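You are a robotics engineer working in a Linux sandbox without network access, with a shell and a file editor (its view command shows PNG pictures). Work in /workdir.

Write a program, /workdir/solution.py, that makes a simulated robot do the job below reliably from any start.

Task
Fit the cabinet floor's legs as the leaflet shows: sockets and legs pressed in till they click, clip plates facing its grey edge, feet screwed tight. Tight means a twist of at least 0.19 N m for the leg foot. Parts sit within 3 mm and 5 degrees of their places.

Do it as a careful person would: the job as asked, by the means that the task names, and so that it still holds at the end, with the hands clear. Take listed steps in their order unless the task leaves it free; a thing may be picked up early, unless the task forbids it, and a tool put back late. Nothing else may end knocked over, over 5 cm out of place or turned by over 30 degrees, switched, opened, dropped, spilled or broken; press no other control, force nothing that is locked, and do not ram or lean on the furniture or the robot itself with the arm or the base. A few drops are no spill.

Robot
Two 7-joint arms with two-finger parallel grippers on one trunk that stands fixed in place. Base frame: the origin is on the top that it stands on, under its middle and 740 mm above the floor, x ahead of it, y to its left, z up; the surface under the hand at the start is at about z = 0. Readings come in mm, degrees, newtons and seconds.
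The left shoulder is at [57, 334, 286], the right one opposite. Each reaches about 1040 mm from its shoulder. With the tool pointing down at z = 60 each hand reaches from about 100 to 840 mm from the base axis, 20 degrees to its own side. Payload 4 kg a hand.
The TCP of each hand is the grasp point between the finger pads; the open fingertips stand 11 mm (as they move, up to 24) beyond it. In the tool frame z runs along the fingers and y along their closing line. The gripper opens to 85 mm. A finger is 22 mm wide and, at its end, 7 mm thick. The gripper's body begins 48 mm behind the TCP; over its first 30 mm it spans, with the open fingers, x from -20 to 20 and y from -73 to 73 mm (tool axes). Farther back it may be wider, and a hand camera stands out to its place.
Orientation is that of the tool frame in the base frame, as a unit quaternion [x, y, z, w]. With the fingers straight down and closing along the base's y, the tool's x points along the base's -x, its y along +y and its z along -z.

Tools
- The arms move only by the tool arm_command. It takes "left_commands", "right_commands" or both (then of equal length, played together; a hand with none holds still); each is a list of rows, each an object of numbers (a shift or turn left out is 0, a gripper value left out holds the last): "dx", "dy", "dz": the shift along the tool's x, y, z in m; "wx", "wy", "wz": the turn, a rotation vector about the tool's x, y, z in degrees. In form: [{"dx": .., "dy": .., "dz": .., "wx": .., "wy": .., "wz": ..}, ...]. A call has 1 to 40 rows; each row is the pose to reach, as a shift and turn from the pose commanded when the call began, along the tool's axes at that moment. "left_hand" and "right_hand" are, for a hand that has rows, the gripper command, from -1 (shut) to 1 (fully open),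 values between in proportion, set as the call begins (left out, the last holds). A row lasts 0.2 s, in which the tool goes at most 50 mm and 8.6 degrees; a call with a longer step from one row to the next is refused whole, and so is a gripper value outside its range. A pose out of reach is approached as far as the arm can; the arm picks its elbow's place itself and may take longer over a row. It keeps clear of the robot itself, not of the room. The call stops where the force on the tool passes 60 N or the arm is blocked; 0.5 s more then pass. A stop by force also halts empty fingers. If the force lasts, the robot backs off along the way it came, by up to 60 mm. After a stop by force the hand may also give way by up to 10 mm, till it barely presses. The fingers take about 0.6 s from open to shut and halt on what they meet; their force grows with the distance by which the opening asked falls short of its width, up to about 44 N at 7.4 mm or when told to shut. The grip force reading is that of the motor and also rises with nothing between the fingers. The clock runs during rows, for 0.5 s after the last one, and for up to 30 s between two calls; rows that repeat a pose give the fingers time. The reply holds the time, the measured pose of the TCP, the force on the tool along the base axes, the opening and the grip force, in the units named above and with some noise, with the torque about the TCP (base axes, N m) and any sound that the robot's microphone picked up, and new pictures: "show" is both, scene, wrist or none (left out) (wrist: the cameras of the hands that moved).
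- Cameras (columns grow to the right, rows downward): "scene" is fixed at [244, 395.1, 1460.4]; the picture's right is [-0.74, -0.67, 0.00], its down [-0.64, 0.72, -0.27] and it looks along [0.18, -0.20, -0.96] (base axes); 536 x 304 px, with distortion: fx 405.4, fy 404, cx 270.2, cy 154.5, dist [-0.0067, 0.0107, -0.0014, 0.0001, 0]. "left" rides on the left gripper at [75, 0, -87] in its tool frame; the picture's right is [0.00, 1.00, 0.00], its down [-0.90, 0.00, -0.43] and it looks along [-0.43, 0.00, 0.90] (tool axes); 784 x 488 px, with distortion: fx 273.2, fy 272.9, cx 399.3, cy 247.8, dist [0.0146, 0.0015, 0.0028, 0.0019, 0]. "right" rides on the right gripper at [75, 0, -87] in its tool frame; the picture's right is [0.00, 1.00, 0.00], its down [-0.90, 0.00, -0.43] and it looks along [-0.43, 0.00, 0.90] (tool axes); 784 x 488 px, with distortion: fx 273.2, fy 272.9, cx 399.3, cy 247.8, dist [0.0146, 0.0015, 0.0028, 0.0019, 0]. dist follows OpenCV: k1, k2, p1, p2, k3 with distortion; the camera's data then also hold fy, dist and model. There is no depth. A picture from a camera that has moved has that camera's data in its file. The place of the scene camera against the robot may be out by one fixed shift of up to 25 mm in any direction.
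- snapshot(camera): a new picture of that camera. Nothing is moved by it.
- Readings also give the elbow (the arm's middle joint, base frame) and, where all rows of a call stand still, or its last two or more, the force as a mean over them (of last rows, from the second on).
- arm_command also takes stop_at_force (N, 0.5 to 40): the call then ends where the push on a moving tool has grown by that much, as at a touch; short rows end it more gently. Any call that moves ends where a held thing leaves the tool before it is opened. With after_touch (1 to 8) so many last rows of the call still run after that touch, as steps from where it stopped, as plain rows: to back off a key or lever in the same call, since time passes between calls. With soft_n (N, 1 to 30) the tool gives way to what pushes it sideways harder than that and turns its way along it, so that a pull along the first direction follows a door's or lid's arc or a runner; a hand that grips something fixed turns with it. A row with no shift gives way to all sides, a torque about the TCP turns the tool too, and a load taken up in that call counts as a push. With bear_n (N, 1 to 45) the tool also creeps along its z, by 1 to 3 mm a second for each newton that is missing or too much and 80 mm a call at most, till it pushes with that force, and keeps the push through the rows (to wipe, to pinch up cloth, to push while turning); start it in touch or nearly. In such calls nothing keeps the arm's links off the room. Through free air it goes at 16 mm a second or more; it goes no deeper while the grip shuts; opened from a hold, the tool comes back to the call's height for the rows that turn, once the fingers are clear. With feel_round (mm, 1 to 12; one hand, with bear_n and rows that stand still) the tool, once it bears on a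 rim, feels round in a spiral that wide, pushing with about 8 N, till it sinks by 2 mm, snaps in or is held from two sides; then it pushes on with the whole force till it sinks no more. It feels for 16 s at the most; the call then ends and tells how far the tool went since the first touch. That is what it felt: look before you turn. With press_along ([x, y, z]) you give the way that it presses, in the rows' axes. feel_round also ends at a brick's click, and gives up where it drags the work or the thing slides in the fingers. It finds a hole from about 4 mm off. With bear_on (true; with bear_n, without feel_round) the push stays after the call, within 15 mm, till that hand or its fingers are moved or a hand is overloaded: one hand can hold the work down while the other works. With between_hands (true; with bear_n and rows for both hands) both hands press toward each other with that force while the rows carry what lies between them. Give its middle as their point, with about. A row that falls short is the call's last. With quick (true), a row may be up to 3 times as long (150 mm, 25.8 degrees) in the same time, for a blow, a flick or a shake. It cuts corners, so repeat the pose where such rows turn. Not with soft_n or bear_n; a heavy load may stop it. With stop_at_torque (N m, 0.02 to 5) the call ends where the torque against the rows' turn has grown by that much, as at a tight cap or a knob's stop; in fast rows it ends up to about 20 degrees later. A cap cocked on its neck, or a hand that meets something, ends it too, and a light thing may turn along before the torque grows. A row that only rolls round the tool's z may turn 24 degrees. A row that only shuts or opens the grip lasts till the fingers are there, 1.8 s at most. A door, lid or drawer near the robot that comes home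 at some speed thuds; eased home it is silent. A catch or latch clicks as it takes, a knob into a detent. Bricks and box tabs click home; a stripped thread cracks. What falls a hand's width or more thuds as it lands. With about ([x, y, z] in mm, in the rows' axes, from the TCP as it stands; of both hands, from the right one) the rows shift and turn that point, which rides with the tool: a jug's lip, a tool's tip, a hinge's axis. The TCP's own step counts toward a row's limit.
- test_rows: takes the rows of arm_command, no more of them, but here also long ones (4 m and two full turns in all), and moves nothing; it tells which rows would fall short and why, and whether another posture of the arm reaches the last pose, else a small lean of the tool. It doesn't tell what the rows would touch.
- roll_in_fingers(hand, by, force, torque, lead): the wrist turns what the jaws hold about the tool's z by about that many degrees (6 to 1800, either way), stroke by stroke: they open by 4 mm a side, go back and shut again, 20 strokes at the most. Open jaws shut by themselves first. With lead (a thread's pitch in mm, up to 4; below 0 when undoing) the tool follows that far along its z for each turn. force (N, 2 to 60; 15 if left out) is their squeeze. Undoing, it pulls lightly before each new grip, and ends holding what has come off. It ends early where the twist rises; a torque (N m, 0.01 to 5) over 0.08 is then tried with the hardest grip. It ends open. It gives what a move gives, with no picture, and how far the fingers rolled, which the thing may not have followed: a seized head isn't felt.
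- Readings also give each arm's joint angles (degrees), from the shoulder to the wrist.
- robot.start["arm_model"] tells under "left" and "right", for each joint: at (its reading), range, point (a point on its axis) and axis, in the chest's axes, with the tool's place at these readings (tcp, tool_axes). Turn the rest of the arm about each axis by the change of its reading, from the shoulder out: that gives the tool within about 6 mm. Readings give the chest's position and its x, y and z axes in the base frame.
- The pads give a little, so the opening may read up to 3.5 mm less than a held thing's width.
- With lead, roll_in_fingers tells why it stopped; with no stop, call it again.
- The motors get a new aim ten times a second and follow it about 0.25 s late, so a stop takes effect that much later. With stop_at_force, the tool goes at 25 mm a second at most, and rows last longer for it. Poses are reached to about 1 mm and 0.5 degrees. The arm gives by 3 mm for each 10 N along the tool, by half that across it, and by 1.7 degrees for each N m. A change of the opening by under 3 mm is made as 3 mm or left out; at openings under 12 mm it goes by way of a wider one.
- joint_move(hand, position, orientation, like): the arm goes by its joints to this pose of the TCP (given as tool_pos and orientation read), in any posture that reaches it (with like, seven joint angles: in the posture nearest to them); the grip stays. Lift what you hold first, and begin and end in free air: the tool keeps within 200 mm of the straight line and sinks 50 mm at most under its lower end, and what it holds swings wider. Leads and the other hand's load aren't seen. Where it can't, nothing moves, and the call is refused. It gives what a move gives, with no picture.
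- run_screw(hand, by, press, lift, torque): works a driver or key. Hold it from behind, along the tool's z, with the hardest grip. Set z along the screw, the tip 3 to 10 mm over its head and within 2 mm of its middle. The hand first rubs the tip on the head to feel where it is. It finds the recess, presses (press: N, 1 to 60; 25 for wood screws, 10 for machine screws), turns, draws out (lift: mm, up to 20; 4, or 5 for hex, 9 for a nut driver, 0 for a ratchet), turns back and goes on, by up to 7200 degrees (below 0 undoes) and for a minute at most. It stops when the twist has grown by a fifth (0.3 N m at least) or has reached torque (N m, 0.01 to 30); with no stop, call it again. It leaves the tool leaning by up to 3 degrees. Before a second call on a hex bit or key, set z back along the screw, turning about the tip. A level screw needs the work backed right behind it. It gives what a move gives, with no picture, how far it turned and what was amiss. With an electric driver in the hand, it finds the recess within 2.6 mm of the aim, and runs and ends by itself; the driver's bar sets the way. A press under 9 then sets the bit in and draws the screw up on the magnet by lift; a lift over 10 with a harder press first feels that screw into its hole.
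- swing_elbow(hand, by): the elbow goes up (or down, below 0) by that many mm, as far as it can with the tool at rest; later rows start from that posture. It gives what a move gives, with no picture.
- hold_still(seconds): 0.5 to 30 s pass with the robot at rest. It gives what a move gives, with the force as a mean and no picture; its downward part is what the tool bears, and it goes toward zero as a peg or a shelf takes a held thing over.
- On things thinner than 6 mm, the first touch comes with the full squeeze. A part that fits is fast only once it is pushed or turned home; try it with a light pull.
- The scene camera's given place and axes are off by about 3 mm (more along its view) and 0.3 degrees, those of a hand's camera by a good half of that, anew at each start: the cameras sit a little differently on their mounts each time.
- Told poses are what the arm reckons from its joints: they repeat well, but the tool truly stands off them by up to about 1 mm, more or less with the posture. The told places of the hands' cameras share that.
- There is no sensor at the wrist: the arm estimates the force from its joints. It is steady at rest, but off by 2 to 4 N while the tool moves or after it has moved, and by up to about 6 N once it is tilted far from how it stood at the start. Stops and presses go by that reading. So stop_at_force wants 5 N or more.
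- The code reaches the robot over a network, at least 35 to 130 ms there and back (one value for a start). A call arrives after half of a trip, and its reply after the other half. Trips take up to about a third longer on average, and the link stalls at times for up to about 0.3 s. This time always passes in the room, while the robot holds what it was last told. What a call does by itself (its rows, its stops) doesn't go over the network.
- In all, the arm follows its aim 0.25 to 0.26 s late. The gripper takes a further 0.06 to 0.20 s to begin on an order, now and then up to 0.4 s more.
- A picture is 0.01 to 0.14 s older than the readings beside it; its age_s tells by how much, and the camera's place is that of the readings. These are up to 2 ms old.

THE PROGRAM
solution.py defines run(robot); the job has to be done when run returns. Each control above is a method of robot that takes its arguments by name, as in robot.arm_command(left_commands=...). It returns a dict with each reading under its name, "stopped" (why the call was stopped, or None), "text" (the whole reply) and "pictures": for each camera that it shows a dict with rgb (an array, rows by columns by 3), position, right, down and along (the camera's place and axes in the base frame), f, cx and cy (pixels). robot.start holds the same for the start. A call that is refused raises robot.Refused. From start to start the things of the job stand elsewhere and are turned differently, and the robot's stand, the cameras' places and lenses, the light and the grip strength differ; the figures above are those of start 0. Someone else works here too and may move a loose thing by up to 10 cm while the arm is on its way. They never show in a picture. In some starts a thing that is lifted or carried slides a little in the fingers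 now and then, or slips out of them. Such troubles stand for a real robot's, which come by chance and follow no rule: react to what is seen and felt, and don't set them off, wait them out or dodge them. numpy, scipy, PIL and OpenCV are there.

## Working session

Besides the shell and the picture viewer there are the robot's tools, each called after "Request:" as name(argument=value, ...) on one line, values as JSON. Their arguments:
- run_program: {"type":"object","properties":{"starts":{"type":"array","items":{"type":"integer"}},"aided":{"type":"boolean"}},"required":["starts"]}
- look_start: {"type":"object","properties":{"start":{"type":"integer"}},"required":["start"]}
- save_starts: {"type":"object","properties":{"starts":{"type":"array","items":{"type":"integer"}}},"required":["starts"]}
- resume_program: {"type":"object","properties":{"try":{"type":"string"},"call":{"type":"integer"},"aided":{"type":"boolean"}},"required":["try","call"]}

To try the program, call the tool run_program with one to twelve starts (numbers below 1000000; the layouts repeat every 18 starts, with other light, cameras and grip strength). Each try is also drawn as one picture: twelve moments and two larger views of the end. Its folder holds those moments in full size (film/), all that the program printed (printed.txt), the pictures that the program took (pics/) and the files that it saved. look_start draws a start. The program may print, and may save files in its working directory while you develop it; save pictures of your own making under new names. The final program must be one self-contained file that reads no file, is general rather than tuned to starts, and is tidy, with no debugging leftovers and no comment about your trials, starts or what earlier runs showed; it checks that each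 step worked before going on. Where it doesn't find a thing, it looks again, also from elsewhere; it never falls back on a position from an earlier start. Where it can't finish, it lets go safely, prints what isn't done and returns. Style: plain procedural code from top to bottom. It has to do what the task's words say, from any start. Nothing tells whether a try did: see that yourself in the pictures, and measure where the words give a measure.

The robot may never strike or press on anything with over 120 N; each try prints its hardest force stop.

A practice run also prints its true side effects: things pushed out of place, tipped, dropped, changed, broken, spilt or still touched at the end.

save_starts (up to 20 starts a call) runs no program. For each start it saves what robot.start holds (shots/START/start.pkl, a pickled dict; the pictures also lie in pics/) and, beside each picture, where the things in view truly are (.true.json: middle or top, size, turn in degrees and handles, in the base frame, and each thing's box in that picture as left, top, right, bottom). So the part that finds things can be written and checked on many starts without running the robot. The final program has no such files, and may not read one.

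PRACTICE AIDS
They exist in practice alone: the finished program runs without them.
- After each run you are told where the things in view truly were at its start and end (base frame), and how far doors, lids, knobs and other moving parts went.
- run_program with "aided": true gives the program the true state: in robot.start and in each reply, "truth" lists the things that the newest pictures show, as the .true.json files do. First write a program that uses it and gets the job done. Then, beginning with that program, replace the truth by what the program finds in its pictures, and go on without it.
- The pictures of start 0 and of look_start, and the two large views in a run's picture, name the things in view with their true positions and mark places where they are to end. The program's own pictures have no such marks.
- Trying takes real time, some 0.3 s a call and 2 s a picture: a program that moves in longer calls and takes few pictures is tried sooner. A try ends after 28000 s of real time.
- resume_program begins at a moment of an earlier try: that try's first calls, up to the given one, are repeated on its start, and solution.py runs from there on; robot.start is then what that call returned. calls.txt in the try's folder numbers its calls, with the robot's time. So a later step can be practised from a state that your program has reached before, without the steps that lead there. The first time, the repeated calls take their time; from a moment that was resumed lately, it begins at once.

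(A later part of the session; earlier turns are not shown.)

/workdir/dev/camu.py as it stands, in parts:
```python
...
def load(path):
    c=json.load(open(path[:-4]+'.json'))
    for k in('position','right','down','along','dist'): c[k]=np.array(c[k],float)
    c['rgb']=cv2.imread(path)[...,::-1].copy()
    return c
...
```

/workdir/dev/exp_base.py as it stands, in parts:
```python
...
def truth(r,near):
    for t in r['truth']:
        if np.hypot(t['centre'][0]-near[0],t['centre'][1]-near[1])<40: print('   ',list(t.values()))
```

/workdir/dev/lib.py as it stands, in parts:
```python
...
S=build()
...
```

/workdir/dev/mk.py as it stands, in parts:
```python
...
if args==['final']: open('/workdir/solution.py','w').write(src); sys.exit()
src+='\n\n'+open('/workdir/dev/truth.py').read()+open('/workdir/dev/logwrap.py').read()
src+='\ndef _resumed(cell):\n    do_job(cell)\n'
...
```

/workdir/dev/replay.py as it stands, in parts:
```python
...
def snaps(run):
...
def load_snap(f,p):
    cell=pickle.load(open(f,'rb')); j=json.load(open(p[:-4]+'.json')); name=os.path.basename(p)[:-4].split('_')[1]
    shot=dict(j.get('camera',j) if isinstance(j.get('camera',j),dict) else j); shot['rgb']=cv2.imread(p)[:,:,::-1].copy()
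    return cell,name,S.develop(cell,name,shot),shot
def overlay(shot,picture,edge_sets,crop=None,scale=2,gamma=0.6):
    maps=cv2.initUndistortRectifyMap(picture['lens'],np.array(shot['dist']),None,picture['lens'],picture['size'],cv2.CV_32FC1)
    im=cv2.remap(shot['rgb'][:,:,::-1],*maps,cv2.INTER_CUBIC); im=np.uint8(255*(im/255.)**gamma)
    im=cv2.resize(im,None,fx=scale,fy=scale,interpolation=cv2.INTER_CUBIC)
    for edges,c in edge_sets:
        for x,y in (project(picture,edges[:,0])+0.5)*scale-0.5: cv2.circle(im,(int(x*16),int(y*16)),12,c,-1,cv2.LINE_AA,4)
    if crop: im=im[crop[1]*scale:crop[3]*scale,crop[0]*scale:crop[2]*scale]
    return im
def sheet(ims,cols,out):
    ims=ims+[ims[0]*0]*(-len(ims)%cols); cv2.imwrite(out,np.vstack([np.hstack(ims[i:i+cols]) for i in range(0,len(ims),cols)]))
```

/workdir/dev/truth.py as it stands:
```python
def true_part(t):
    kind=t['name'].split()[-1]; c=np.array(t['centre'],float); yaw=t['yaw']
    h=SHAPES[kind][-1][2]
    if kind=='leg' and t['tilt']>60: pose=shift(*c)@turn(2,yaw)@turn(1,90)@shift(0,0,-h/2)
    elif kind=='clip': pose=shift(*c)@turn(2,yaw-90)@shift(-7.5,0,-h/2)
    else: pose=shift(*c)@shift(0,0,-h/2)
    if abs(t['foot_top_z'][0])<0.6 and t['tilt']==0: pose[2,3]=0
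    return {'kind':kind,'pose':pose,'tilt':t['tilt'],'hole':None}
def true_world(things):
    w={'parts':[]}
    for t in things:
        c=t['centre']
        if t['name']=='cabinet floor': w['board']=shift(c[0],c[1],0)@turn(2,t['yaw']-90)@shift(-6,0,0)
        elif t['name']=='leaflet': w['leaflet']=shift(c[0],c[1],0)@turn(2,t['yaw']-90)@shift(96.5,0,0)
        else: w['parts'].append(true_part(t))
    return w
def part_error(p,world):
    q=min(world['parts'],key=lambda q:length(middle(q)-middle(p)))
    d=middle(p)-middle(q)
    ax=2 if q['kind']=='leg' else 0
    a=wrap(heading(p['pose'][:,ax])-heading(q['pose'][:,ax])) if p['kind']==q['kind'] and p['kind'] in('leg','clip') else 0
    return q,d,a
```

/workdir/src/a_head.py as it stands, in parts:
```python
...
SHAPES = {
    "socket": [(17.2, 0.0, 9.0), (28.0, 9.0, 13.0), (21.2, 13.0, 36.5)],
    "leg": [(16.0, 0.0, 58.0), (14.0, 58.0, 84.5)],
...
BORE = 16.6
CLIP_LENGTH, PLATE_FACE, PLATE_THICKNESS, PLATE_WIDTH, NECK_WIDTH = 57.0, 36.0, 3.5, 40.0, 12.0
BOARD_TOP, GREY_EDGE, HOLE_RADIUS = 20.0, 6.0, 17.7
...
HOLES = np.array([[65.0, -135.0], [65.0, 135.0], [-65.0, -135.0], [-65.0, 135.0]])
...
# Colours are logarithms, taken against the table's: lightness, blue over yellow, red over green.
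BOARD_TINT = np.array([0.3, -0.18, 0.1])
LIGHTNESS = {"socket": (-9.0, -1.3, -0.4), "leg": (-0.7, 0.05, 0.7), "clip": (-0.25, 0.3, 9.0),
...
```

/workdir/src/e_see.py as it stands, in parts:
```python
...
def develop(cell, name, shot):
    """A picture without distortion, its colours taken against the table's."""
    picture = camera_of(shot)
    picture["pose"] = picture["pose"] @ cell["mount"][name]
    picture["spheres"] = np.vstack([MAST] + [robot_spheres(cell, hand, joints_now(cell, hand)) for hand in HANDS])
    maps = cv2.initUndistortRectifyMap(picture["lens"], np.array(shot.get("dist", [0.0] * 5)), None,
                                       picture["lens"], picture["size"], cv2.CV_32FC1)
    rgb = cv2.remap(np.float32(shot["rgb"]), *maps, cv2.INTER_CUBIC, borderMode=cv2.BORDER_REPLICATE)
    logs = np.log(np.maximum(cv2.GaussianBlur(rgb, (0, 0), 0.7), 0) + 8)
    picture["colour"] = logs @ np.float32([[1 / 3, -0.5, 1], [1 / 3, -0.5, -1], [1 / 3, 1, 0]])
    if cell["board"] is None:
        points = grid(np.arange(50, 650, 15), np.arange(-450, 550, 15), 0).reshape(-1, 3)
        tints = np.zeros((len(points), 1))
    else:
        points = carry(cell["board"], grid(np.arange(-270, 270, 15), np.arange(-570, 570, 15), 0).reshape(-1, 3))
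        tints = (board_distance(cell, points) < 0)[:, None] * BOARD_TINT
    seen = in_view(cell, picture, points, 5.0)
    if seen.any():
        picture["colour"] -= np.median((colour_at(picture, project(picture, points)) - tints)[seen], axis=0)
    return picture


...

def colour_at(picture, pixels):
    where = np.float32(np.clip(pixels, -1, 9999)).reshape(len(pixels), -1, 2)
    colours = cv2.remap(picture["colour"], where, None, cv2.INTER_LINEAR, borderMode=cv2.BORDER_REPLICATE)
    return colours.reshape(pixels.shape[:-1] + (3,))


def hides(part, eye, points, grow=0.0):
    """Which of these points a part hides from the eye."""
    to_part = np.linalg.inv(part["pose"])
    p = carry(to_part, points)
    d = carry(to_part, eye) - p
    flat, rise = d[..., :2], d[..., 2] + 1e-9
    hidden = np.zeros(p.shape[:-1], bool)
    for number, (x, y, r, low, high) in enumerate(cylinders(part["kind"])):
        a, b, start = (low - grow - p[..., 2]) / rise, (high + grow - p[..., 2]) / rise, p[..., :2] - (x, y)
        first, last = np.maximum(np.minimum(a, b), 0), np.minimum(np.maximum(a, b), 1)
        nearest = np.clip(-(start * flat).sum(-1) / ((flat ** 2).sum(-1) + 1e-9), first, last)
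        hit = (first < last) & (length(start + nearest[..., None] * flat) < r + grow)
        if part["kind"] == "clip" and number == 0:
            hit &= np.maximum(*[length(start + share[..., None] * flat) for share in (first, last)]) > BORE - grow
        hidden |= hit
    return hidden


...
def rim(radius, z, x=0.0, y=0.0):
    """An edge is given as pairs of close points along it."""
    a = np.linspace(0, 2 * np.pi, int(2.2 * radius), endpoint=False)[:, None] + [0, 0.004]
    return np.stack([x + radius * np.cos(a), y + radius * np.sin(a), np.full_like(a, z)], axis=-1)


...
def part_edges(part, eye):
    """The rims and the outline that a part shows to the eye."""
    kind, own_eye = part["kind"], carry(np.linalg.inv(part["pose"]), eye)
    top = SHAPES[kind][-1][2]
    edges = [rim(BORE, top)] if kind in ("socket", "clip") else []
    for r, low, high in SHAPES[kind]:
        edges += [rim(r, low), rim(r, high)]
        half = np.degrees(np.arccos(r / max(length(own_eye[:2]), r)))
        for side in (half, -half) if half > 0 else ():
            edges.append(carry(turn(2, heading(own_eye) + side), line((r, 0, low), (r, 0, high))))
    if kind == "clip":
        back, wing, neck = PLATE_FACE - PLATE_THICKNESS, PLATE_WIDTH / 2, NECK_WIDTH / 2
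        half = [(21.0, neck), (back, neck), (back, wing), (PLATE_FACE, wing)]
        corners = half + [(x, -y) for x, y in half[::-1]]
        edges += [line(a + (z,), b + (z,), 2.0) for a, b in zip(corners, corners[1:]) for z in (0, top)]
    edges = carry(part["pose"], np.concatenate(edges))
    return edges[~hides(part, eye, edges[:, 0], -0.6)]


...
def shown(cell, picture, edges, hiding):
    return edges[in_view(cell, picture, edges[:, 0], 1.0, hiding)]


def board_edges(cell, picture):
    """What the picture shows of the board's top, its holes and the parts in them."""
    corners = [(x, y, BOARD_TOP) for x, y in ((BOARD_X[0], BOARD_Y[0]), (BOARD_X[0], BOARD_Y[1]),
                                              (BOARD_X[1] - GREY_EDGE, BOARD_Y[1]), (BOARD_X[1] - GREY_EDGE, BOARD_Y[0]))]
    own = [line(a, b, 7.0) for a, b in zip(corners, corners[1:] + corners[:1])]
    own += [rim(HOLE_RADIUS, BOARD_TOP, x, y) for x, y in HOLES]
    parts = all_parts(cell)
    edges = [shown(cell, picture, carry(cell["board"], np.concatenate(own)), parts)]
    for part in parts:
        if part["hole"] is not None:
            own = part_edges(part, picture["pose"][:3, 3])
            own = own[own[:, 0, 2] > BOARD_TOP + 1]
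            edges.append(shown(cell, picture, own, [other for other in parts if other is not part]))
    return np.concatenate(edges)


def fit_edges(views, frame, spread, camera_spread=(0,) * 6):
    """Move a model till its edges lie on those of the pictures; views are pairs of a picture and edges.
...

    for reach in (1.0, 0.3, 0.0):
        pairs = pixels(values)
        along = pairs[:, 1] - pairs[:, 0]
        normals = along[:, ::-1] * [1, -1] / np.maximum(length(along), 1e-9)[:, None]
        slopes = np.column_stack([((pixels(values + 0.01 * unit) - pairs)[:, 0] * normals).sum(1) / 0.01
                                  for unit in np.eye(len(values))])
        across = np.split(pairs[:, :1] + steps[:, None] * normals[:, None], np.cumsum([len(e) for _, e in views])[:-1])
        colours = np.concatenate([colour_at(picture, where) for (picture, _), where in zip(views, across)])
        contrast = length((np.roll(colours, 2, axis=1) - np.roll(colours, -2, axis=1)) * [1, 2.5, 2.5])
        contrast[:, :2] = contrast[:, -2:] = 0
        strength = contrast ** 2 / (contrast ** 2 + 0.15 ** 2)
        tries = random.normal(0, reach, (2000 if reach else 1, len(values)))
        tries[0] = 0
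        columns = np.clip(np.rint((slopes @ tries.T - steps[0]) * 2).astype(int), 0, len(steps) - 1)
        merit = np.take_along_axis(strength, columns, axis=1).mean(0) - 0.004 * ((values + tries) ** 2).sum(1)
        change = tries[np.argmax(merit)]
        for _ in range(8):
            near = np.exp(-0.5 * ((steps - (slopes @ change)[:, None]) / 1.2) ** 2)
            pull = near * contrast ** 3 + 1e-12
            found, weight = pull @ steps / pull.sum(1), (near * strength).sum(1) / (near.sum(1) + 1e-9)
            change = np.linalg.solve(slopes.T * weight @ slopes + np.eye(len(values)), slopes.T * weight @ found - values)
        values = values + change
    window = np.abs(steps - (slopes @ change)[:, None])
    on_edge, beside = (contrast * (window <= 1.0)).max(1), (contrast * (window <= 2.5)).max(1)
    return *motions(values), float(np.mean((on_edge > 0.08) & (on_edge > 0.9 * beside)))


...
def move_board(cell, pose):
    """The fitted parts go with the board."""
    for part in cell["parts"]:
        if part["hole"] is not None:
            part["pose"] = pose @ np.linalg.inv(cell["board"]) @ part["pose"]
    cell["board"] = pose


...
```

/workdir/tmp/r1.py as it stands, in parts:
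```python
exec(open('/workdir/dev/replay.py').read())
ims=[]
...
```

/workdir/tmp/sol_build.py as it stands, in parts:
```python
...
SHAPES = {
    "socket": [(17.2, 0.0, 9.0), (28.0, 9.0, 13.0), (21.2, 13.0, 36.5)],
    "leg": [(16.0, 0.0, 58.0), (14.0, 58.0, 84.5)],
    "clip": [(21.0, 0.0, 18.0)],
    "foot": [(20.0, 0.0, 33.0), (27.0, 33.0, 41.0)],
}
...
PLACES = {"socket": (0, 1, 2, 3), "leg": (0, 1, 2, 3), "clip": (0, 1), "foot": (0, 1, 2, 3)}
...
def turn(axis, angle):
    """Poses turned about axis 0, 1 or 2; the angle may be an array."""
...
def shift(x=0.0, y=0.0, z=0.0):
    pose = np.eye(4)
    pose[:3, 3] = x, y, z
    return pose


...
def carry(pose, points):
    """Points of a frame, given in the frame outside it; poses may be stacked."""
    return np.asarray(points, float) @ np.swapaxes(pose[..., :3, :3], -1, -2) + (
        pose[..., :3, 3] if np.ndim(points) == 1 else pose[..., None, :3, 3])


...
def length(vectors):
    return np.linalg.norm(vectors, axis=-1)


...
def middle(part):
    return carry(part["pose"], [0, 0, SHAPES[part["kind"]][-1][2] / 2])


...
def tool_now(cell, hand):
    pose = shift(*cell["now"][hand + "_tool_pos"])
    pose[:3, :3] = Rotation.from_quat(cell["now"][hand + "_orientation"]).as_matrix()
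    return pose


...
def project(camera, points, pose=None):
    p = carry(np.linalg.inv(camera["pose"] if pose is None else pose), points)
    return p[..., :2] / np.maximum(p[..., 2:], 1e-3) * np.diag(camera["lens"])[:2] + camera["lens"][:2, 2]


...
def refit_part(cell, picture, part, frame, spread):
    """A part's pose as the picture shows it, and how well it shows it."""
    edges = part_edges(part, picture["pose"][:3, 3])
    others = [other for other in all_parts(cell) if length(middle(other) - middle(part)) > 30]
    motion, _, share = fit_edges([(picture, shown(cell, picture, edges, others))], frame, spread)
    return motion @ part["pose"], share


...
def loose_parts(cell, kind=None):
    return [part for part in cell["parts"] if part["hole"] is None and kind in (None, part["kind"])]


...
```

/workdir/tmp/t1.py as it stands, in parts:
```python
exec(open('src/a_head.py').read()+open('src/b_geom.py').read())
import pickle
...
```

View /workdir/tmp/m.png

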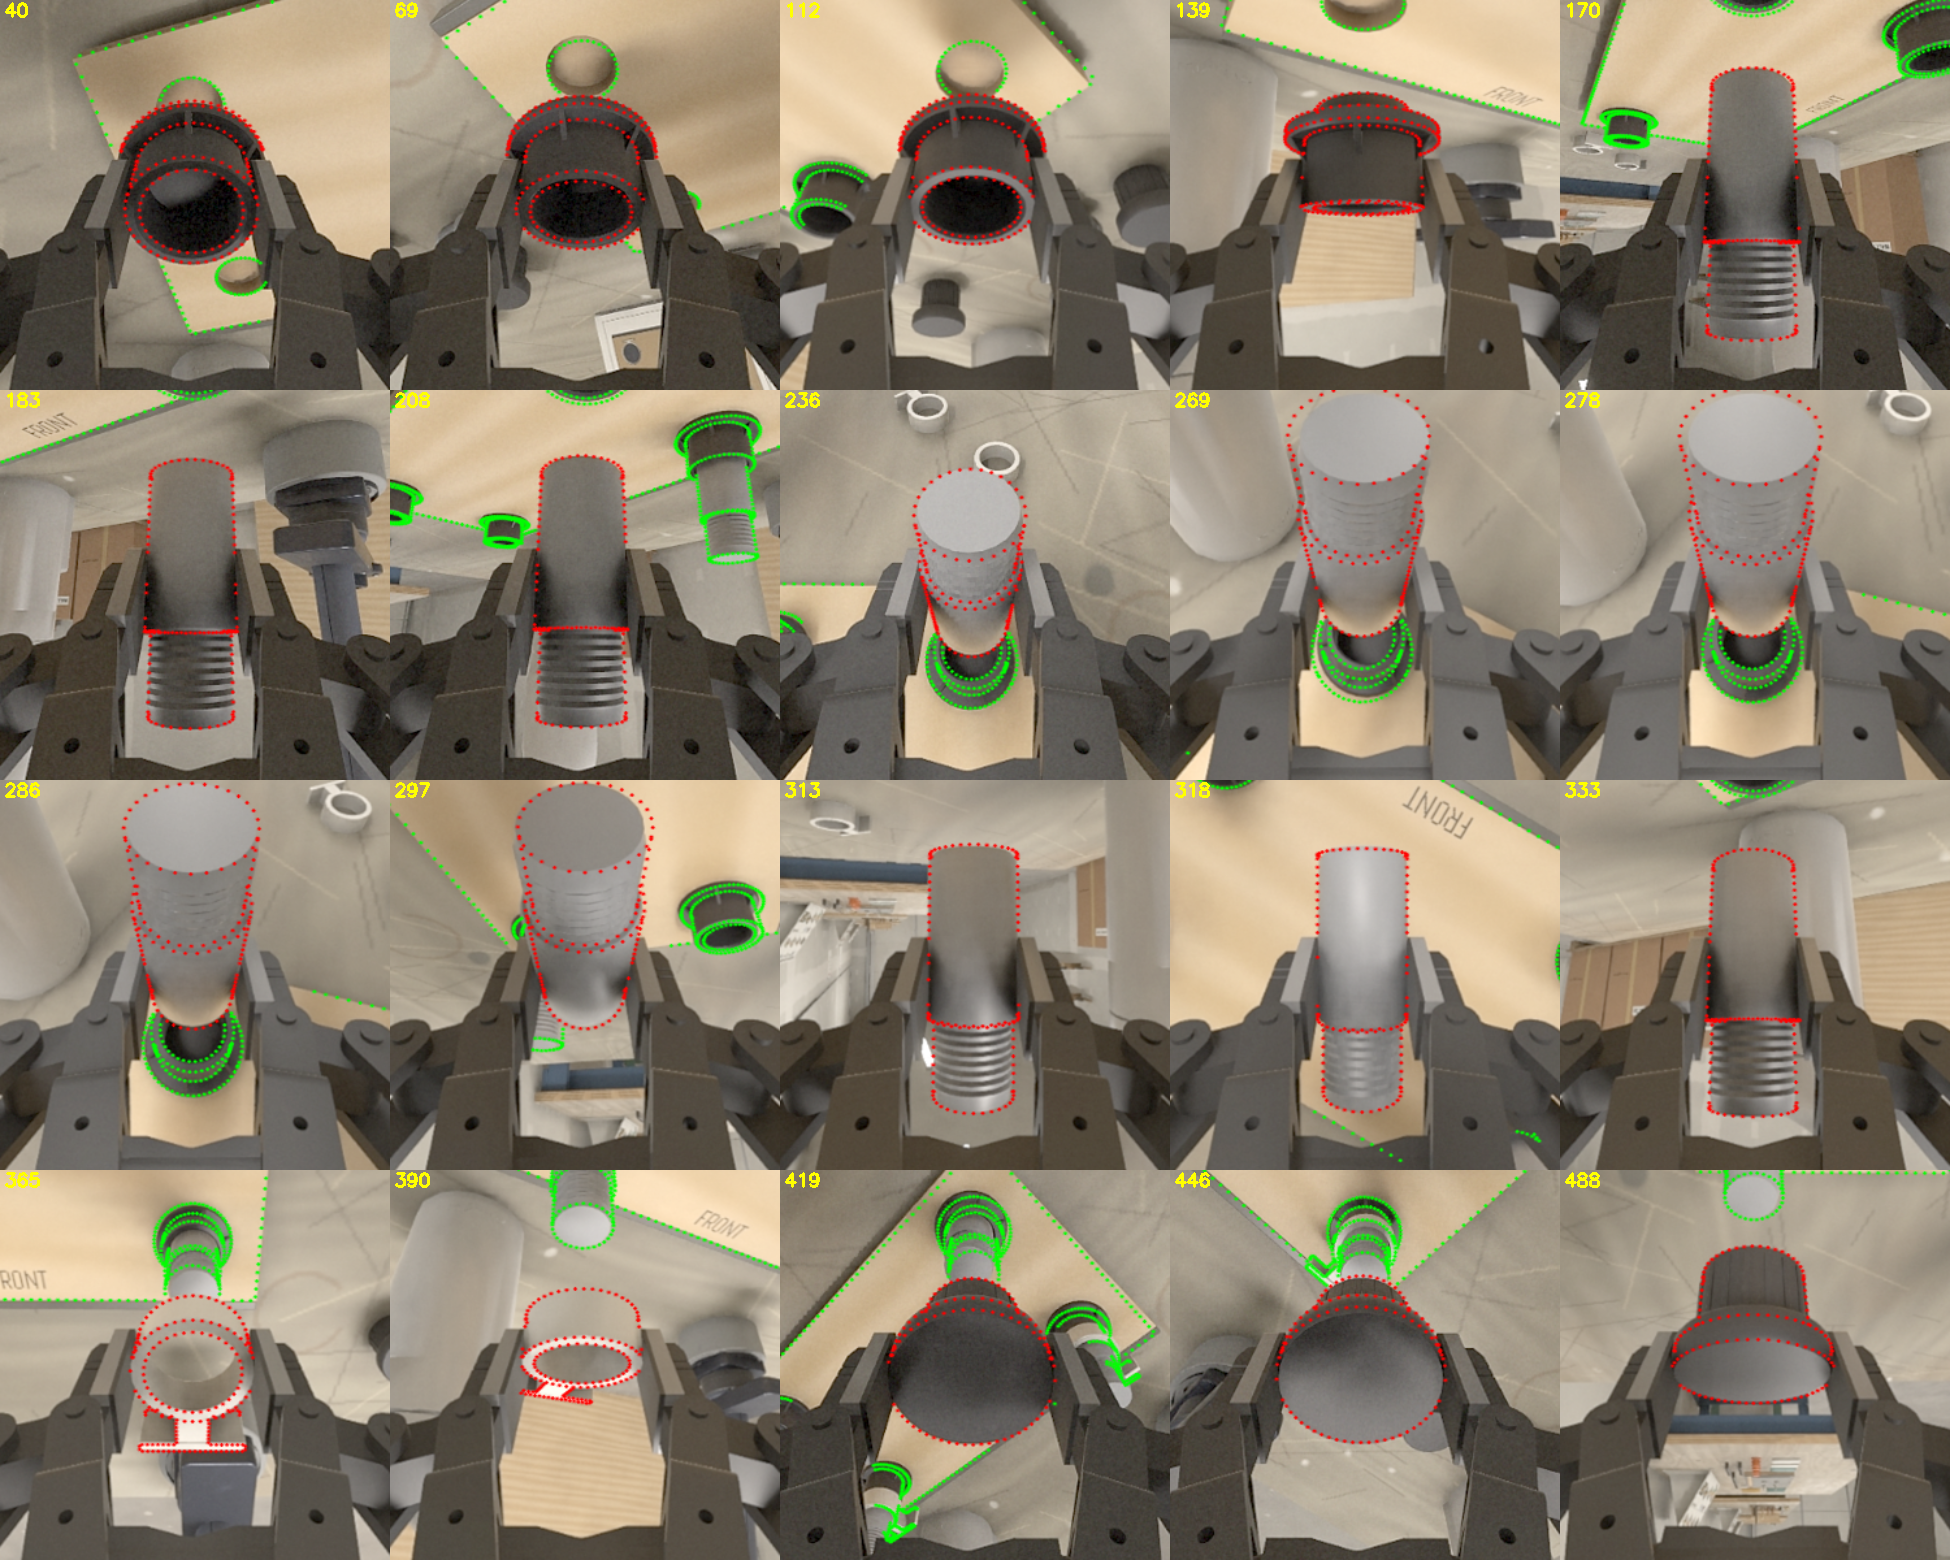

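```bash
cd /workdir; python3 - <<'E'
p='src/e_see.py'; s=open(p).read()
s=s.replace('''    logs = np.log(np.maximum(cv2.GaussianBlur(rgb, (0, 0), 0.7), 0) + 8)
    picture["colour"] = logs @ np.float32([[1 / 3, -0.5, 1], [1 / 3, -0.5, -1], [1 / 3, 1, 0]])
''','''    picture["light"] = np.maximum(cv2.GaussianBlur(rgb, (0, 0), 0.7), 0) + 8
    picture["colour"] = np.log(picture["light"]) @ COLOUR_AXES
''')
s=s.replace('''def colour_at(picture, pixels):''','''def colour_at(picture, pixels, layer="colour"):''').replace('cv2.remap(picture["colour"], where','cv2.remap(picture[layer], where')
s=s.replace('''        colours = np.concatenate([colour_at(picture, where) for (picture, _), where in zip(views, across)])
        contrast = length((np.roll(colours, 2, axis=1) - np.roll(colours, -2, axis=1)) * [1, 2.5, 2.5])
''','''        light = np.concatenate([colour_at(picture, where, "light") for (picture, _), where in zip(views, across)])
        rise = (np.roll(light, 2, axis=1) - np.roll(light, -2, axis=1)) / cv2.dilate(light, np.ones((1, 13)))
        contrast = length(rise @ COLOUR_AXES * [1, 2.5, 2.5])
''').replace('contrast ** 2 + 0.15 ** 2','contrast ** 2 + 0.12 ** 2').replace('on_edge > 0.08','on_edge > 0.07')
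open(p,'w').write(s)
p='src/a_head.py'; s=open(p).read()
s=s.replace('BOARD_TINT =','COLOUR_AXES = np.float32([[1 / 3, -0.5, 1], [1 / 3, -0.5, -1], [1 / 3, 1, 0]])\nBOARD_TINT =')
open(p,'w').write(s)
E
cat > tmp/r2.py <<'E'
exec(open('/workdir/dev/replay.py').read())
ims=[]
for n,f,p,(step,nxt) in snaps(sys.argv[1]):
    if str(n) not in sys.argv[2:]: continue
    cell,hand,pic,shot=load_snap(f,p); part=cell['held'][hand]; tool=tool_now(cell,hand)
    seen=dict(part,pose=tool@part['in_hand'])
    e=shown(cell,pic,part_edges(seen,pic['pose'][:3,3]),[])[::2]
    im=overlay(shot,pic,[(e,(0,0,255))],(315,185,485,425),3); cv2.putText(im,str(n),(4,16),0,0.6,(0,255,255),2); ims.append(im)
sheet(ims,4,'tmp/m.png')
E
python3 tmp/r2.py 020 112 139 208 236 318 390 419 488
```

```text
(no output)
```

View /workdir/tmp/m.png

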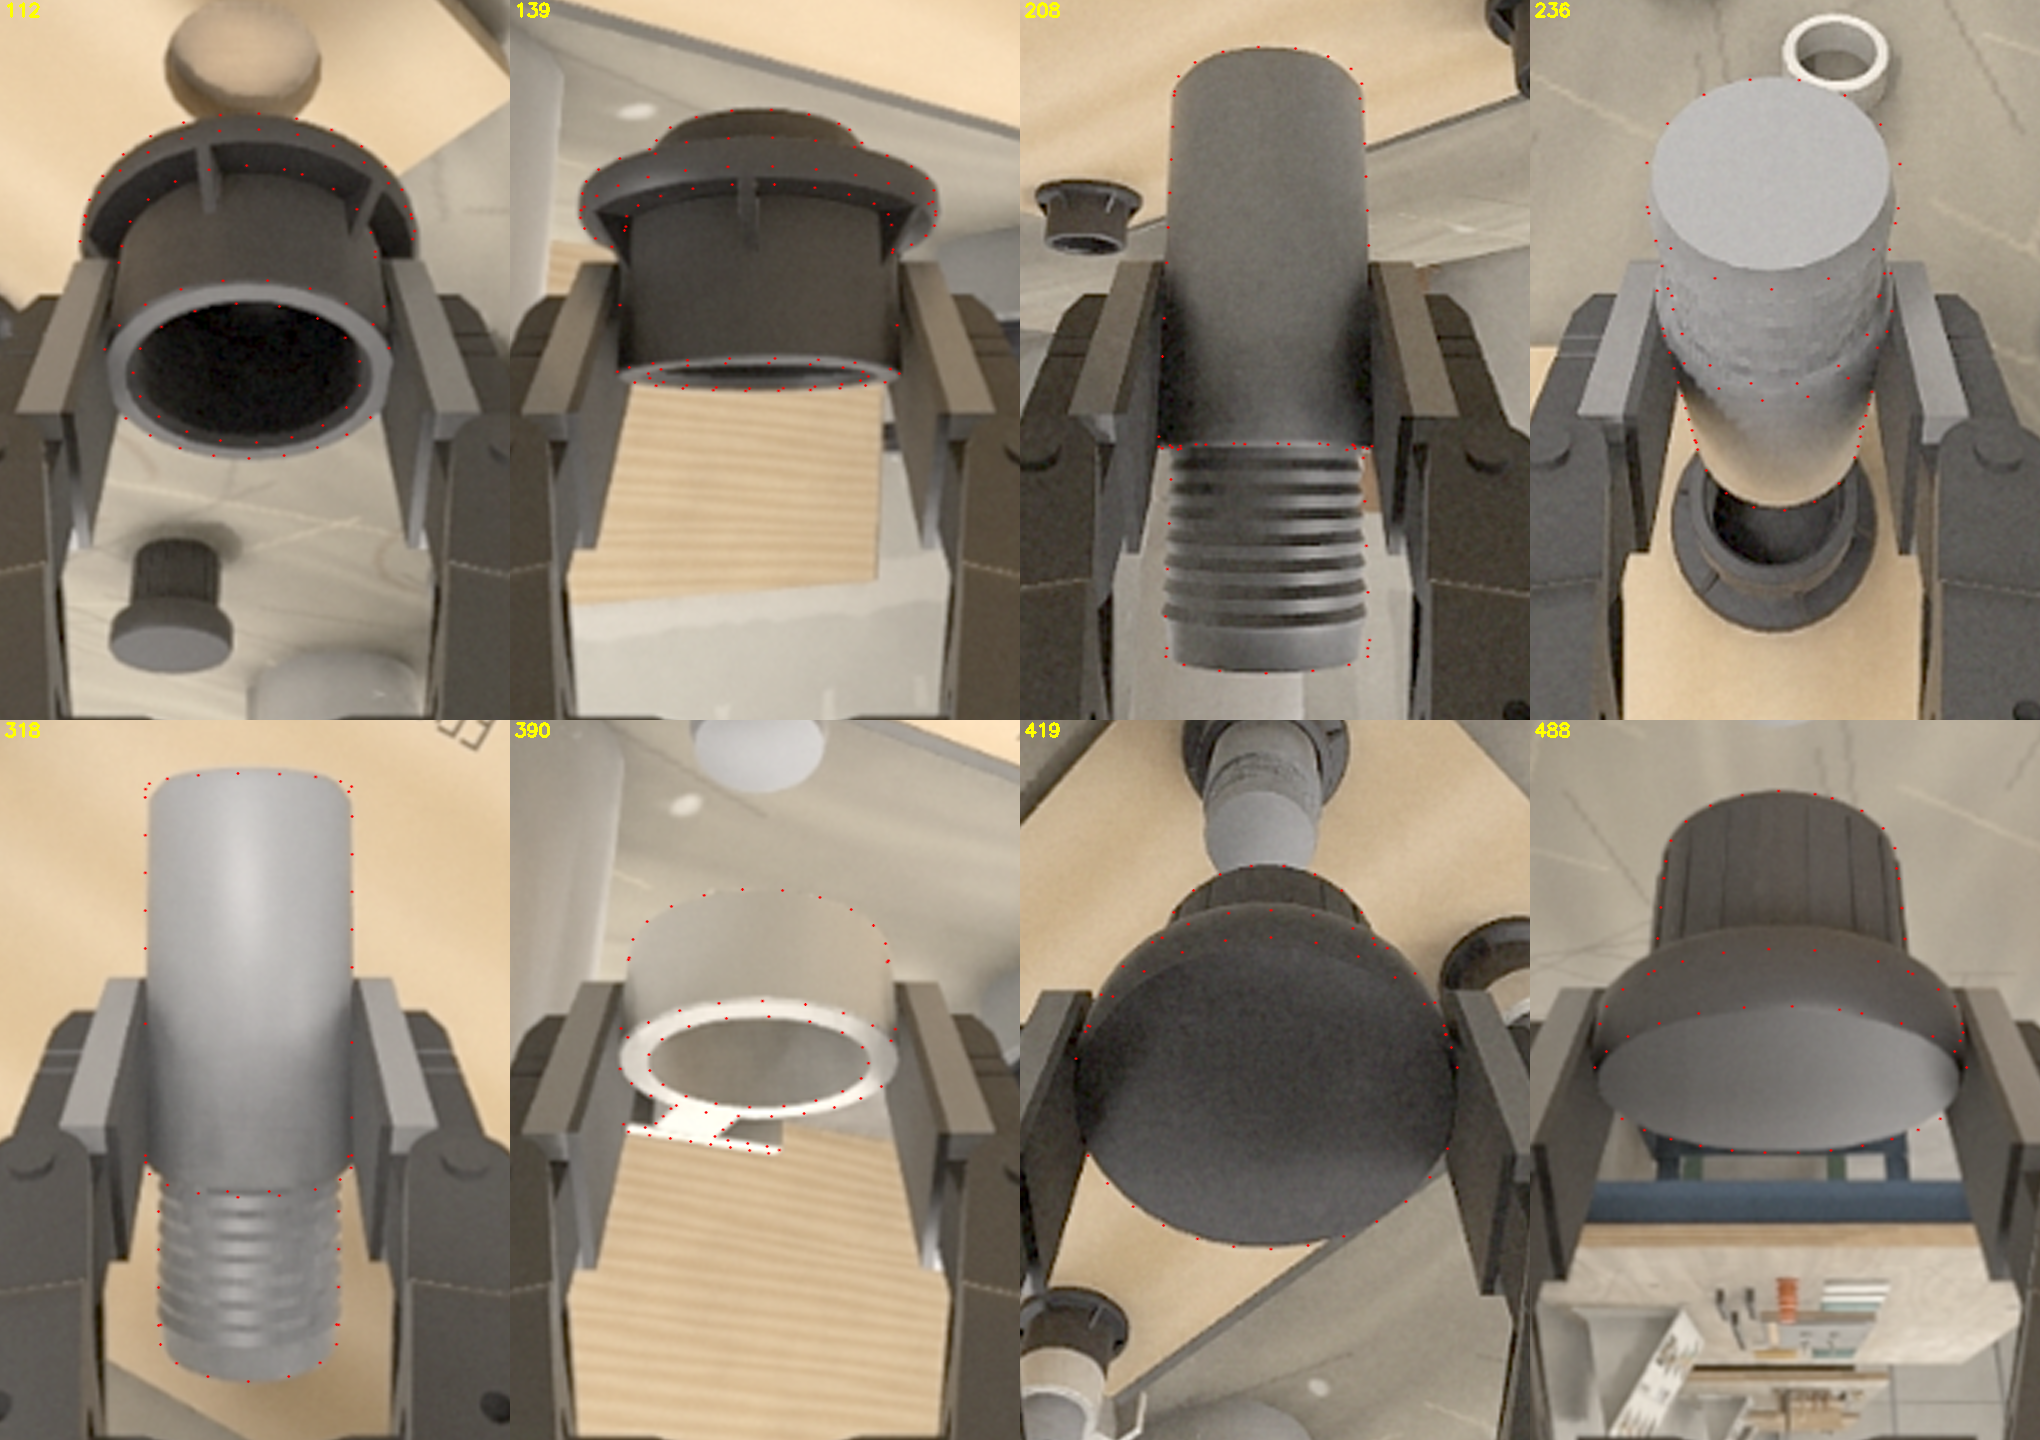

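```bash
cd /workdir; cat > tmp/r3.py <<'E'
exec(open('/workdir/dev/replay.py').read())
data={k:[] for k in PLACES}
for n,f,p,(step,nxt) in snaps('020'):
    if 'refit pick_up' in nxt and 'share 0.1' not in nxt:
        cell,hand,pic,shot=load_snap(f,p); kind=step.split()[2].split('[')[0]
        part=min(loose_parts(cell,kind),key=lambda q:length(middle(q)-tool_now(cell,hand)[:3,3]))
        data[kind].append((cell,pic,part,shift(*middle(part)),(1.5,1.5,0.2,0,0,2*(kind in('leg','clip') or abs(part['pose'][2,2])<.9))))
    if 'check_hold' in nxt and n not in(278,286,297,318):
        cell,hand,pic,shot=load_snap(f,p); part=cell['held'][hand]; tool=tool_now(cell,hand)
        data[part['kind']].append((cell,pic,dict(part,pose=tool@part['in_hand']),tool,(1,0.3,1,0,0.3,0.5)))
def score(kind):
    tot=[]
    for cell,pic,part,frame,spread in data[kind]:
        pose,share=refit_part(cell,pic,part,frame,spread)
        e=shown(cell,pic,part_edges(dict(part,pose=pose),pic['pose'][:3,3]),[]); px=project(pic,e); al=px[:,1]-px[:,0]; nr=al[:,::-1]*[1,-1]/length(al)[:,None]
        st=np.arange(-6,6.1,0.5); light=colour_at(pic,px[:,:1]+st[:,None]*nr[:,None],'light')
        c=length((np.roll(light,2,1)-np.roll(light,-2,1))/cv2.dilate(light,np.ones((1,13)))@COLOUR_AXES*[1,2.5,2.5])
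        tot.append(np.mean(c[:,12]**2/(c[:,6:19].max(1)**2+0.05**2)))
    return np.mean(tot)
S.SHAPES['leg']=[(16,0,58),(13.6,58,79),(12.8,79,84.5)]
def setp(kind,v):
    n=len(S.SHAPES[kind]); z=[0]+list(v[n:2*n]); S.SHAPES[kind]=[(v[i],z[i],z[i+1]) for i in range(n)]
    if kind in('socket','clip'): S.BORE=v[2*n]
    if kind=='clip': S.PLATE_FACE,S.PLATE_THICKNESS,S.PLATE_WIDTH,S.NECK_WIDTH=v[2*n+1:]
for kind in PLACES:
    v=[c[0] for c in S.SHAPES[kind]]+[c[2] for c in S.SHAPES[kind]]+[16.6]*(kind in('socket','clip'))+[36,3.5,40,12]*(kind=='clip'); v=np.array(v,float)
    setp(kind,v); best=score(kind); print(kind,len(data[kind]),v,round(best,3))
    for step in (0.5,0.5,0.25,0.25):
        for i in range(len(v)):
            for d in(step,-step):
                w=v.copy(); w[i]+=d; setp(kind,w); s=score(kind)
                if s>best+0.001: best,v=s,w; break
    setp(kind,v); print('  ->',v,round(best,3))
E
time python3 tmp/r3.py
```

```text
socket 8 [17.2 28.  21.2  9.  13.  36.5 16.6] 0.529
  -> [15.95 28.   20.95  9.75 12.5  36.5  17.6 ] 0.663
leg 13 [16.  13.6 12.8 58.  79.  84.5] 0.586
  -> [16.   13.85 12.8  57.75 79.5  84.5 ] 0.657
clip 4 [21.  18.  16.6 36.   3.5 40.  12. ] 0.796
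  -> [21.   17.75 16.6  36.    4.   40.25 11.75] 0.813
foot 9 [20. 27. 33. 41.] 0.531
  -> [19.75 27.   31.5  40.25] 0.609
real	0m31.568s
user	1m1.826s
sys	0m0.379s
```

```bash
cd /workdir; python3 - <<'E'
p='src/a_head.py'; s=open(p).read()
old=s[s.index('    "socket": [(17.2'):s.index('CLIP_LENGTH')]
s=s.replace(old,'''    "socket": [(16.8, 0.0, 9.3), (28.0, 9.3, 12.8), (21.0, 12.8, 36.5)],
    "leg": [(16.0, 0.0, 58.0), (13.8, 58.0, 79.5), (12.8, 79.5, 84.5)],
    "clip": [(21.0, 0.0, 18.0)],
    "foot": [(19.8, 0.0, 32.0), (27.0, 32.0, 40.6)],
}
BORES = {"socket": 17.5, "clip": 16.6}
''').replace('57.0, 36.0, 3.5, 40.0','57.0, 36.0, 4.0, 40.0')
open(p,'w').write(s)
p='src/e_see.py'; s=open(p).read()
s=s.replace('> BORE - grow','> BORES["clip"] - grow').replace('[rim(BORE, top)] if kind in ("socket", "clip") else []','[rim(BORES[kind], top)] if kind in BORES else []')
open(p,'w').write(s)
p='dev/truth.py'; s=open(p).read().replace('shift(-6,0,0)','shift(-7.2,0,0)'); open(p,'w').write(s)
E
cat > tmp/r4.py <<'E'
exec(open('/workdir/dev/replay.py').read())
rng=np.random.default_rng(0); errs=[]
for run in sys.argv[1:]:
  for n,f,p,(step,nxt) in snaps(run):
    if not step.startswith(('put_down','press','screw')) : continue
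    cell,hand,pic,shot=load_snap(f,p); tool=tool_now(cell,hand)
    if tool[2,3]>300: continue
    e=board_edges(cell,pic); m,_,share=fit_edges([(pic,e)],cell['board'],(3,3,0,0,0,1)); b=m@cell['board']
    holes=carry(b,np.c_[HOLES,[0]*4])[:,:2]; k=np.argmin(length(holes-tool[:2,3]))
    tr=[middle(q)[:2] for q in cell['_truth']['parts'] if q['kind']!='clip' and length(middle(q)[:2]-holes[k])<5 and (q['kind']=='socket' and middle(q)[2]<32 or q['kind']=='leg' and middle(q)[2]<70)]
    err=holes[k]-np.mean(tr,0) if tr else None
    ch=[]
    for i in range(3):
        c2=pickle.load(open(f,'rb')); d=rng.uniform(20,80); a=rng.uniform(0,6.28); move_board(c2,shift(d*np.cos(a),d*np.sin(a))@c2['board']@turn(2,rng.normal(0,5)))
        ch.append(fit_edges([(pic,board_edges(c2,pic))],c2['board'],(3,3,0,0,0,1))[2])
    print(n,hand[0],step[:22],len(e),'share %.2f'%share,'chance',np.round(ch,2),'err',None if err is None else err.round(1))
    if err is not None: errs.append([hand=='left',*err])
errs=np.array(errs)
for h in(0,1): print(errs[errs[:,0]==h,1:].mean(0).round(2),errs[errs[:,0]==h,1:].std(0).round(2))
E
python3 tmp/r4.py 020
```

```text
40 r put_down right socket  161 share 0.86 chance [0.29 0.59 0.55] err None
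46 r press_home socket hole 372 share 0.84 chance [0.12 0.11 0.2 ] err [ 0.7 -0.5]
69 r put_down right socket  104 share 0.83 chance [0.16 0.53 0.17] err None
75 r press_home socket hole 310 share 0.88 chance [0.11 0.08 0.09] err [ 0.1 -0.2]
112 l put_down left socket [ 174 share 0.74 chance [0.2  0.24 0.15] err None
120 l press_home socket hole 526 share 0.80 chance [0.15 0.31 0.28] err [ 0.5 -0.6]
139 l put_down left socket [ 292 share 0.77 chance [0.13 0.23 0.14] err None
149 r press_home socket hole 387 share 0.90 chance [0.11 0.28 0.18] err [0.7 0.3]
170 r put_down right leg [0, 640 share 0.71 chance [0.21 0.11 0.22] err [ 0.8 -1.4]
183 r put_down right leg [0, 431 share 0.67 chance [0.15 0.16 0.18] err [ 2.5 -2.2]
191 r press_home leg hole 1 528 share 0.71 chance [0.3  0.08 0.11] err [ 0.6 -0.4]
208 r put_down right leg [0, 918 share 0.68 chance [0.29 0.24 0.14] err [ 1.1 -1.2]
216 r press_home leg hole 3 1046 share 0.72 chance [0.22 0.31 0.07] err [-0.1 -1. ]
236 r put_down right leg [0, 233 share 0.92 chance [0.27 0.18 0.34] err [-0.2 -1.5]
243 r press_home leg hole 2 915 share 0.68 chance [0.26 0.16 0.2 ] err [ 0.6 -1. ]
269 l put_down left leg [0] 164 share 0.78 chance [0.23 0.16 0.18] err [0.5 0.4]
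278 l put_down left leg [0] 312 share 0.73 chance [0.25 0.23 0.27] err [ 1.1 -0.1]
286 l put_down left leg [0] 305 share 0.72 chance [0.22 0.22 0.25] err [ 1.1 -0.1]
297 l put_down left leg [0] 306 share 0.72 chance [0.09 0.08 0.2 ] err [ 0. -2.]
313 l put_down left leg [0] 354 share 0.69 chance [0.35 0.2  0.14] err [ 0.6 -0.9]
318 l put_down left leg [0] 863 share 0.76 chance [0.2  0.14 0.11] err [-0.4 -0.3]
333 l put_down left leg [0] 218 share 0.77 chance [0.23 0.14 0.1 ] err [ 1.  -0.4]
342 r press_home leg hole 0 703 share 0.70 chance [0.18 0.36 0.08] err [ 1.  -0.6]
365 l put_down left clip [0, 922 share 0.70 chance [0.12 0.19 0.09] err [ 0.6 -0.5]
372 l press_home clip hole 1 910 share 0.61 chance [0.03 0.2  0.15] err [ 0.6 -0.3]
390 l put_down left clip [0] 741 share 0.70 chance [0.16 0.18 0.2 ] err [ 0.5 -0. ]
400 r press_home clip hole 0 698 share 0.64 chance [0.16 0.02 0.07] err [ 0.4 -0.4]
419 r put_down right foot [0 677 share 0.73 chance [0.16 0.24 0.28] err [ 0.5 -1.4]
425 r screw_home foot hole 3 915 share 0.70 chance [0.17 0.15 0.2 ] err [ 0.6 -1.7]
435 r screw_home foot hole 3 1170 share 0.73 chance [0.21 0.19 0.14] err [ 0.3 -1.5]
446 r put_down right foot [0 556 share 0.78 chance [0.16 0.28 0.14] err [ 0.9 -0.4]
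452 r screw_home foot hole 1 499 share 0.76 chance [0.2  0.2  0.15] err [ 1.2 -0.3]
461 r screw_home foot hole 1 512 share 0.66 chance [0.12 0.16 0.14] err [ 1.  -0.4]
488 l put_down left foot [0, 631 share 0.70 chance [0.1  0.16 0.1 ] err [ 1.  -0.3]
496 l screw_home foot hole 2 540 share 0.78 chance [0.22 0.16 0.08] err [ 0.7 -0.4]
505 l screw_home foot hole 2 827 share 0.69 chance [0.08 0.1  0.15] err [-0.2  0.1]
521 l put_down left foot [0] 261 share 0.68 chance [0.08 0.13 0.12] err [ 0.6 -0.7]
531 r screw_home foot hole 0 913 share 0.68 chance [0.18 0.32 0.17] err [ 1.2 -0.1]
542 r screw_home foot hole 0 823 share 0.69 chance [0.16 0.17 0.15] err [0.9 0.2]
[ 0.75 -0.77] [0.56 0.66]
[ 0.55 -0.41] [0.43 0.52]
```

```bash
cd /workdir; sed -i 's/line(a, b, 7.0) for a, b in zip(corners, corners\[1:\] + corners\[:1\])/line(a, b, 11.0) for a, b in zip(corners, corners[1:] + corners[:1])/' src/e_see.py; cat > tmp/r4.py <<'E'
exec(open('/workdir/dev/replay.py').read())
rng=np.random.default_rng(0); errs=[]
opts=[((3,3,0,0,0,1),(0,)*6),((3,3,0.7,0,0,1),(0,)*6),((3,3,0.7,0,0,1),(0,0,0,.1,.1,.1)),((3,3,0.2,0,0,1),(0,0,0,.03,.03,.03)),((1.5,1.5,0.7,0,0,.4),(.4,.4,.4,.1,.1,.1))]
for run in sys.argv[1:]:
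  for n,f,p,(step,nxt) in snaps(run):
    if not step.startswith(('put_down','press','screw')) : continue
    cell,hand,pic,shot=load_snap(f,p); tool=tool_now(cell,hand)
    if tool[2,3]>300: continue
    e=board_edges(cell,pic); row=[]
    for sp,cs in opts:
        m,_,share=fit_edges([(pic,e)],cell['board'],sp,cs); b=m@cell['board']
        holes=carry(b,np.c_[HOLES,[0]*4])[:,:2]; k=np.argmin(length(holes-tool[:2,3]))
        tr=[middle(q)[:2] for q in cell['_truth']['parts'] if q['kind']!='clip' and length(middle(q)[:2]-holes[k])<5 and (q['kind']=='socket' and middle(q)[2]<32 or q['kind']=='leg' and middle(q)[2]<70)]
        if tr: row.append([*(holes[k]-np.mean(tr,0)),b[2,3],share])
    if len(row)==len(opts):
        errs.append(row)
        if step.startswith('put'): print(n,hand[0],step[:22],' | '.join('%4.1f %4.1f z%4.1f %.2f'%tuple(r) for r in row))
errs=np.array(errs); print(errs.mean(0).round(2)); print(errs.std(0).round(2))
E
python3 tmp/r4.py 020
```

```text
170 r put_down right leg [0,  0.8 -1.5 z 0.0 0.68 |  0.1 -0.8 z-1.1 0.70 |  0.4 -0.6 z-0.8 0.68 |  0.5 -1.0 z-0.5 0.70 |  0.4 -0.6 z-0.6 0.68
183 r put_down right leg [0,  2.5 -2.1 z 0.0 0.66 |  0.8 -1.1 z-1.6 0.65 |  1.5 -1.1 z-0.7 0.66 |  1.7 -1.5 z-0.6 0.66 |  1.5 -1.0 z-0.6 0.66
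208 r put_down right leg [0,  1.3 -1.3 z 0.0 0.68 |  0.7 -0.8 z-1.1 0.65 |  1.0 -0.6 z-0.6 0.66 |  0.9 -0.8 z-0.5 0.67 |  0.9 -0.6 z-0.5 0.66
236 r put_down right leg [0, -0.2 -1.5 z 0.0 0.92 | -0.4 -1.5 z-0.6 0.92 | -0.5 -1.4 z-0.5 0.93 | -0.3 -1.5 z-0.2 0.92 | -0.4 -1.3 z-0.4 0.92
269 l put_down left leg [0]  0.5  0.4 z 0.0 0.78 |  0.5  0.4 z 0.1 0.78 |  0.5  0.4 z 0.1 0.79 |  0.5  0.4 z 0.0 0.79 |  0.4  0.1 z 0.1 0.76
278 l put_down left leg [0]  1.1 -0.1 z 0.0 0.71 |  1.0 -0.2 z 0.4 0.72 |  0.8  0.0 z 0.4 0.70 |  1.0 -0.1 z 0.2 0.72 |  0.8 -0.0 z 0.3 0.71
286 l put_down left leg [0]  1.1 -0.1 z 0.0 0.72 |  1.0 -0.1 z 0.3 0.73 |  0.8 -0.0 z 0.3 0.73 |  1.0 -0.1 z 0.1 0.72 |  0.8 -0.0 z 0.2 0.74
297 l put_down left leg [0]  0.0 -1.9 z 0.0 0.73 | -0.1 -0.3 z-1.1 0.71 | -0.3 -0.2 z-1.1 0.70 | -0.1 -0.9 z-0.5 0.74 | -0.5 -0.2 z-0.9 0.71
313 l put_down left leg [0]  0.6 -0.9 z 0.0 0.69 |  0.6 -0.6 z-0.2 0.70 |  0.3 -0.2 z-0.2 0.70 |  0.6 -0.6 z-0.2 0.70 |  0.2 -0.2 z-0.2 0.72
318 l put_down left leg [0] -0.4 -0.3 z 0.0 0.74 | -0.4 -0.3 z 0.0 0.74 | -0.4 -0.5 z 0.0 0.75 | -0.4 -0.4 z 0.0 0.75 | -0.4 -0.5 z 0.0 0.75
333 l put_down left leg [0]  1.0 -0.4 z 0.0 0.73 |  0.7 -0.2 z-0.3 0.74 | -0.2  0.2 z-0.7 0.78 |  0.9 -0.4 z-0.1 0.73 |  0.4 -0.2 z-0.3 0.73
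365 l put_down left clip [0,  0.5 -0.5 z 0.0 0.68 |  0.5 -0.4 z-1.0 0.68 |  0.5  0.3 z-0.4 0.69 |  0.5 -0.2 z-0.4 0.68 |  0.7  0.3 z-0.3 0.68
390 l put_down left clip [0]  0.5 -0.0 z 0.0 0.68 |  0.4 -0.1 z-0.2 0.68 |  0.1 -0.0 z-0.0 0.68 |  0.4 -0.1 z-0.1 0.68 |  0.1 -0.1 z 0.0 0.68
419 r put_down right foot [0  0.6 -1.4 z 0.0 0.72 |  0.4 -1.3 z-0.7 0.72 |  0.6 -1.0 z-0.6 0.72 |  0.5 -1.2 z-0.2 0.71 |  0.4 -0.8 z-0.4 0.73
446 r put_down right foot [0  0.8 -0.4 z 0.0 0.77 |  0.9 -0.5 z-0.4 0.77 |  0.7  0.1 z-0.5 0.77 |  0.8 -0.4 z-0.2 0.77 |  0.6  0.1 z-0.4 0.77
488 l put_down left foot [0,  1.1 -0.3 z 0.0 0.71 |  0.9 -0.1 z-0.4 0.72 |  0.5 -0.4 z-0.3 0.72 |  0.9 -0.2 z-0.2 0.71 |  0.5 -0.4 z-0.2 0.72
521 l put_down left foot [0]  0.6 -0.7 z 0.0 0.68 |  0.6 -0.7 z 0.1 0.68 |  0.5 -0.7 z-0.1 0.68 |  0.6 -0.7 z 0.0 0.69 |  0.3 -0.7 z-0.1 0.67
[[ 0.67 -0.62  0.    0.72]
 [ 0.54 -0.5  -0.41  0.73]
 [ 0.51 -0.21 -0.41  0.73]
 [ 0.59 -0.47 -0.17  0.73]
 [ 0.52 -0.25 -0.31  0.73]]
[[0.52 0.63 0.   0.07]
 [0.44 0.49 0.64 0.07]
 [0.61 0.57 0.47 0.07]
 [0.47 0.51 0.25 0.07]
 [0.6  0.54 0.37 0.07]]
```

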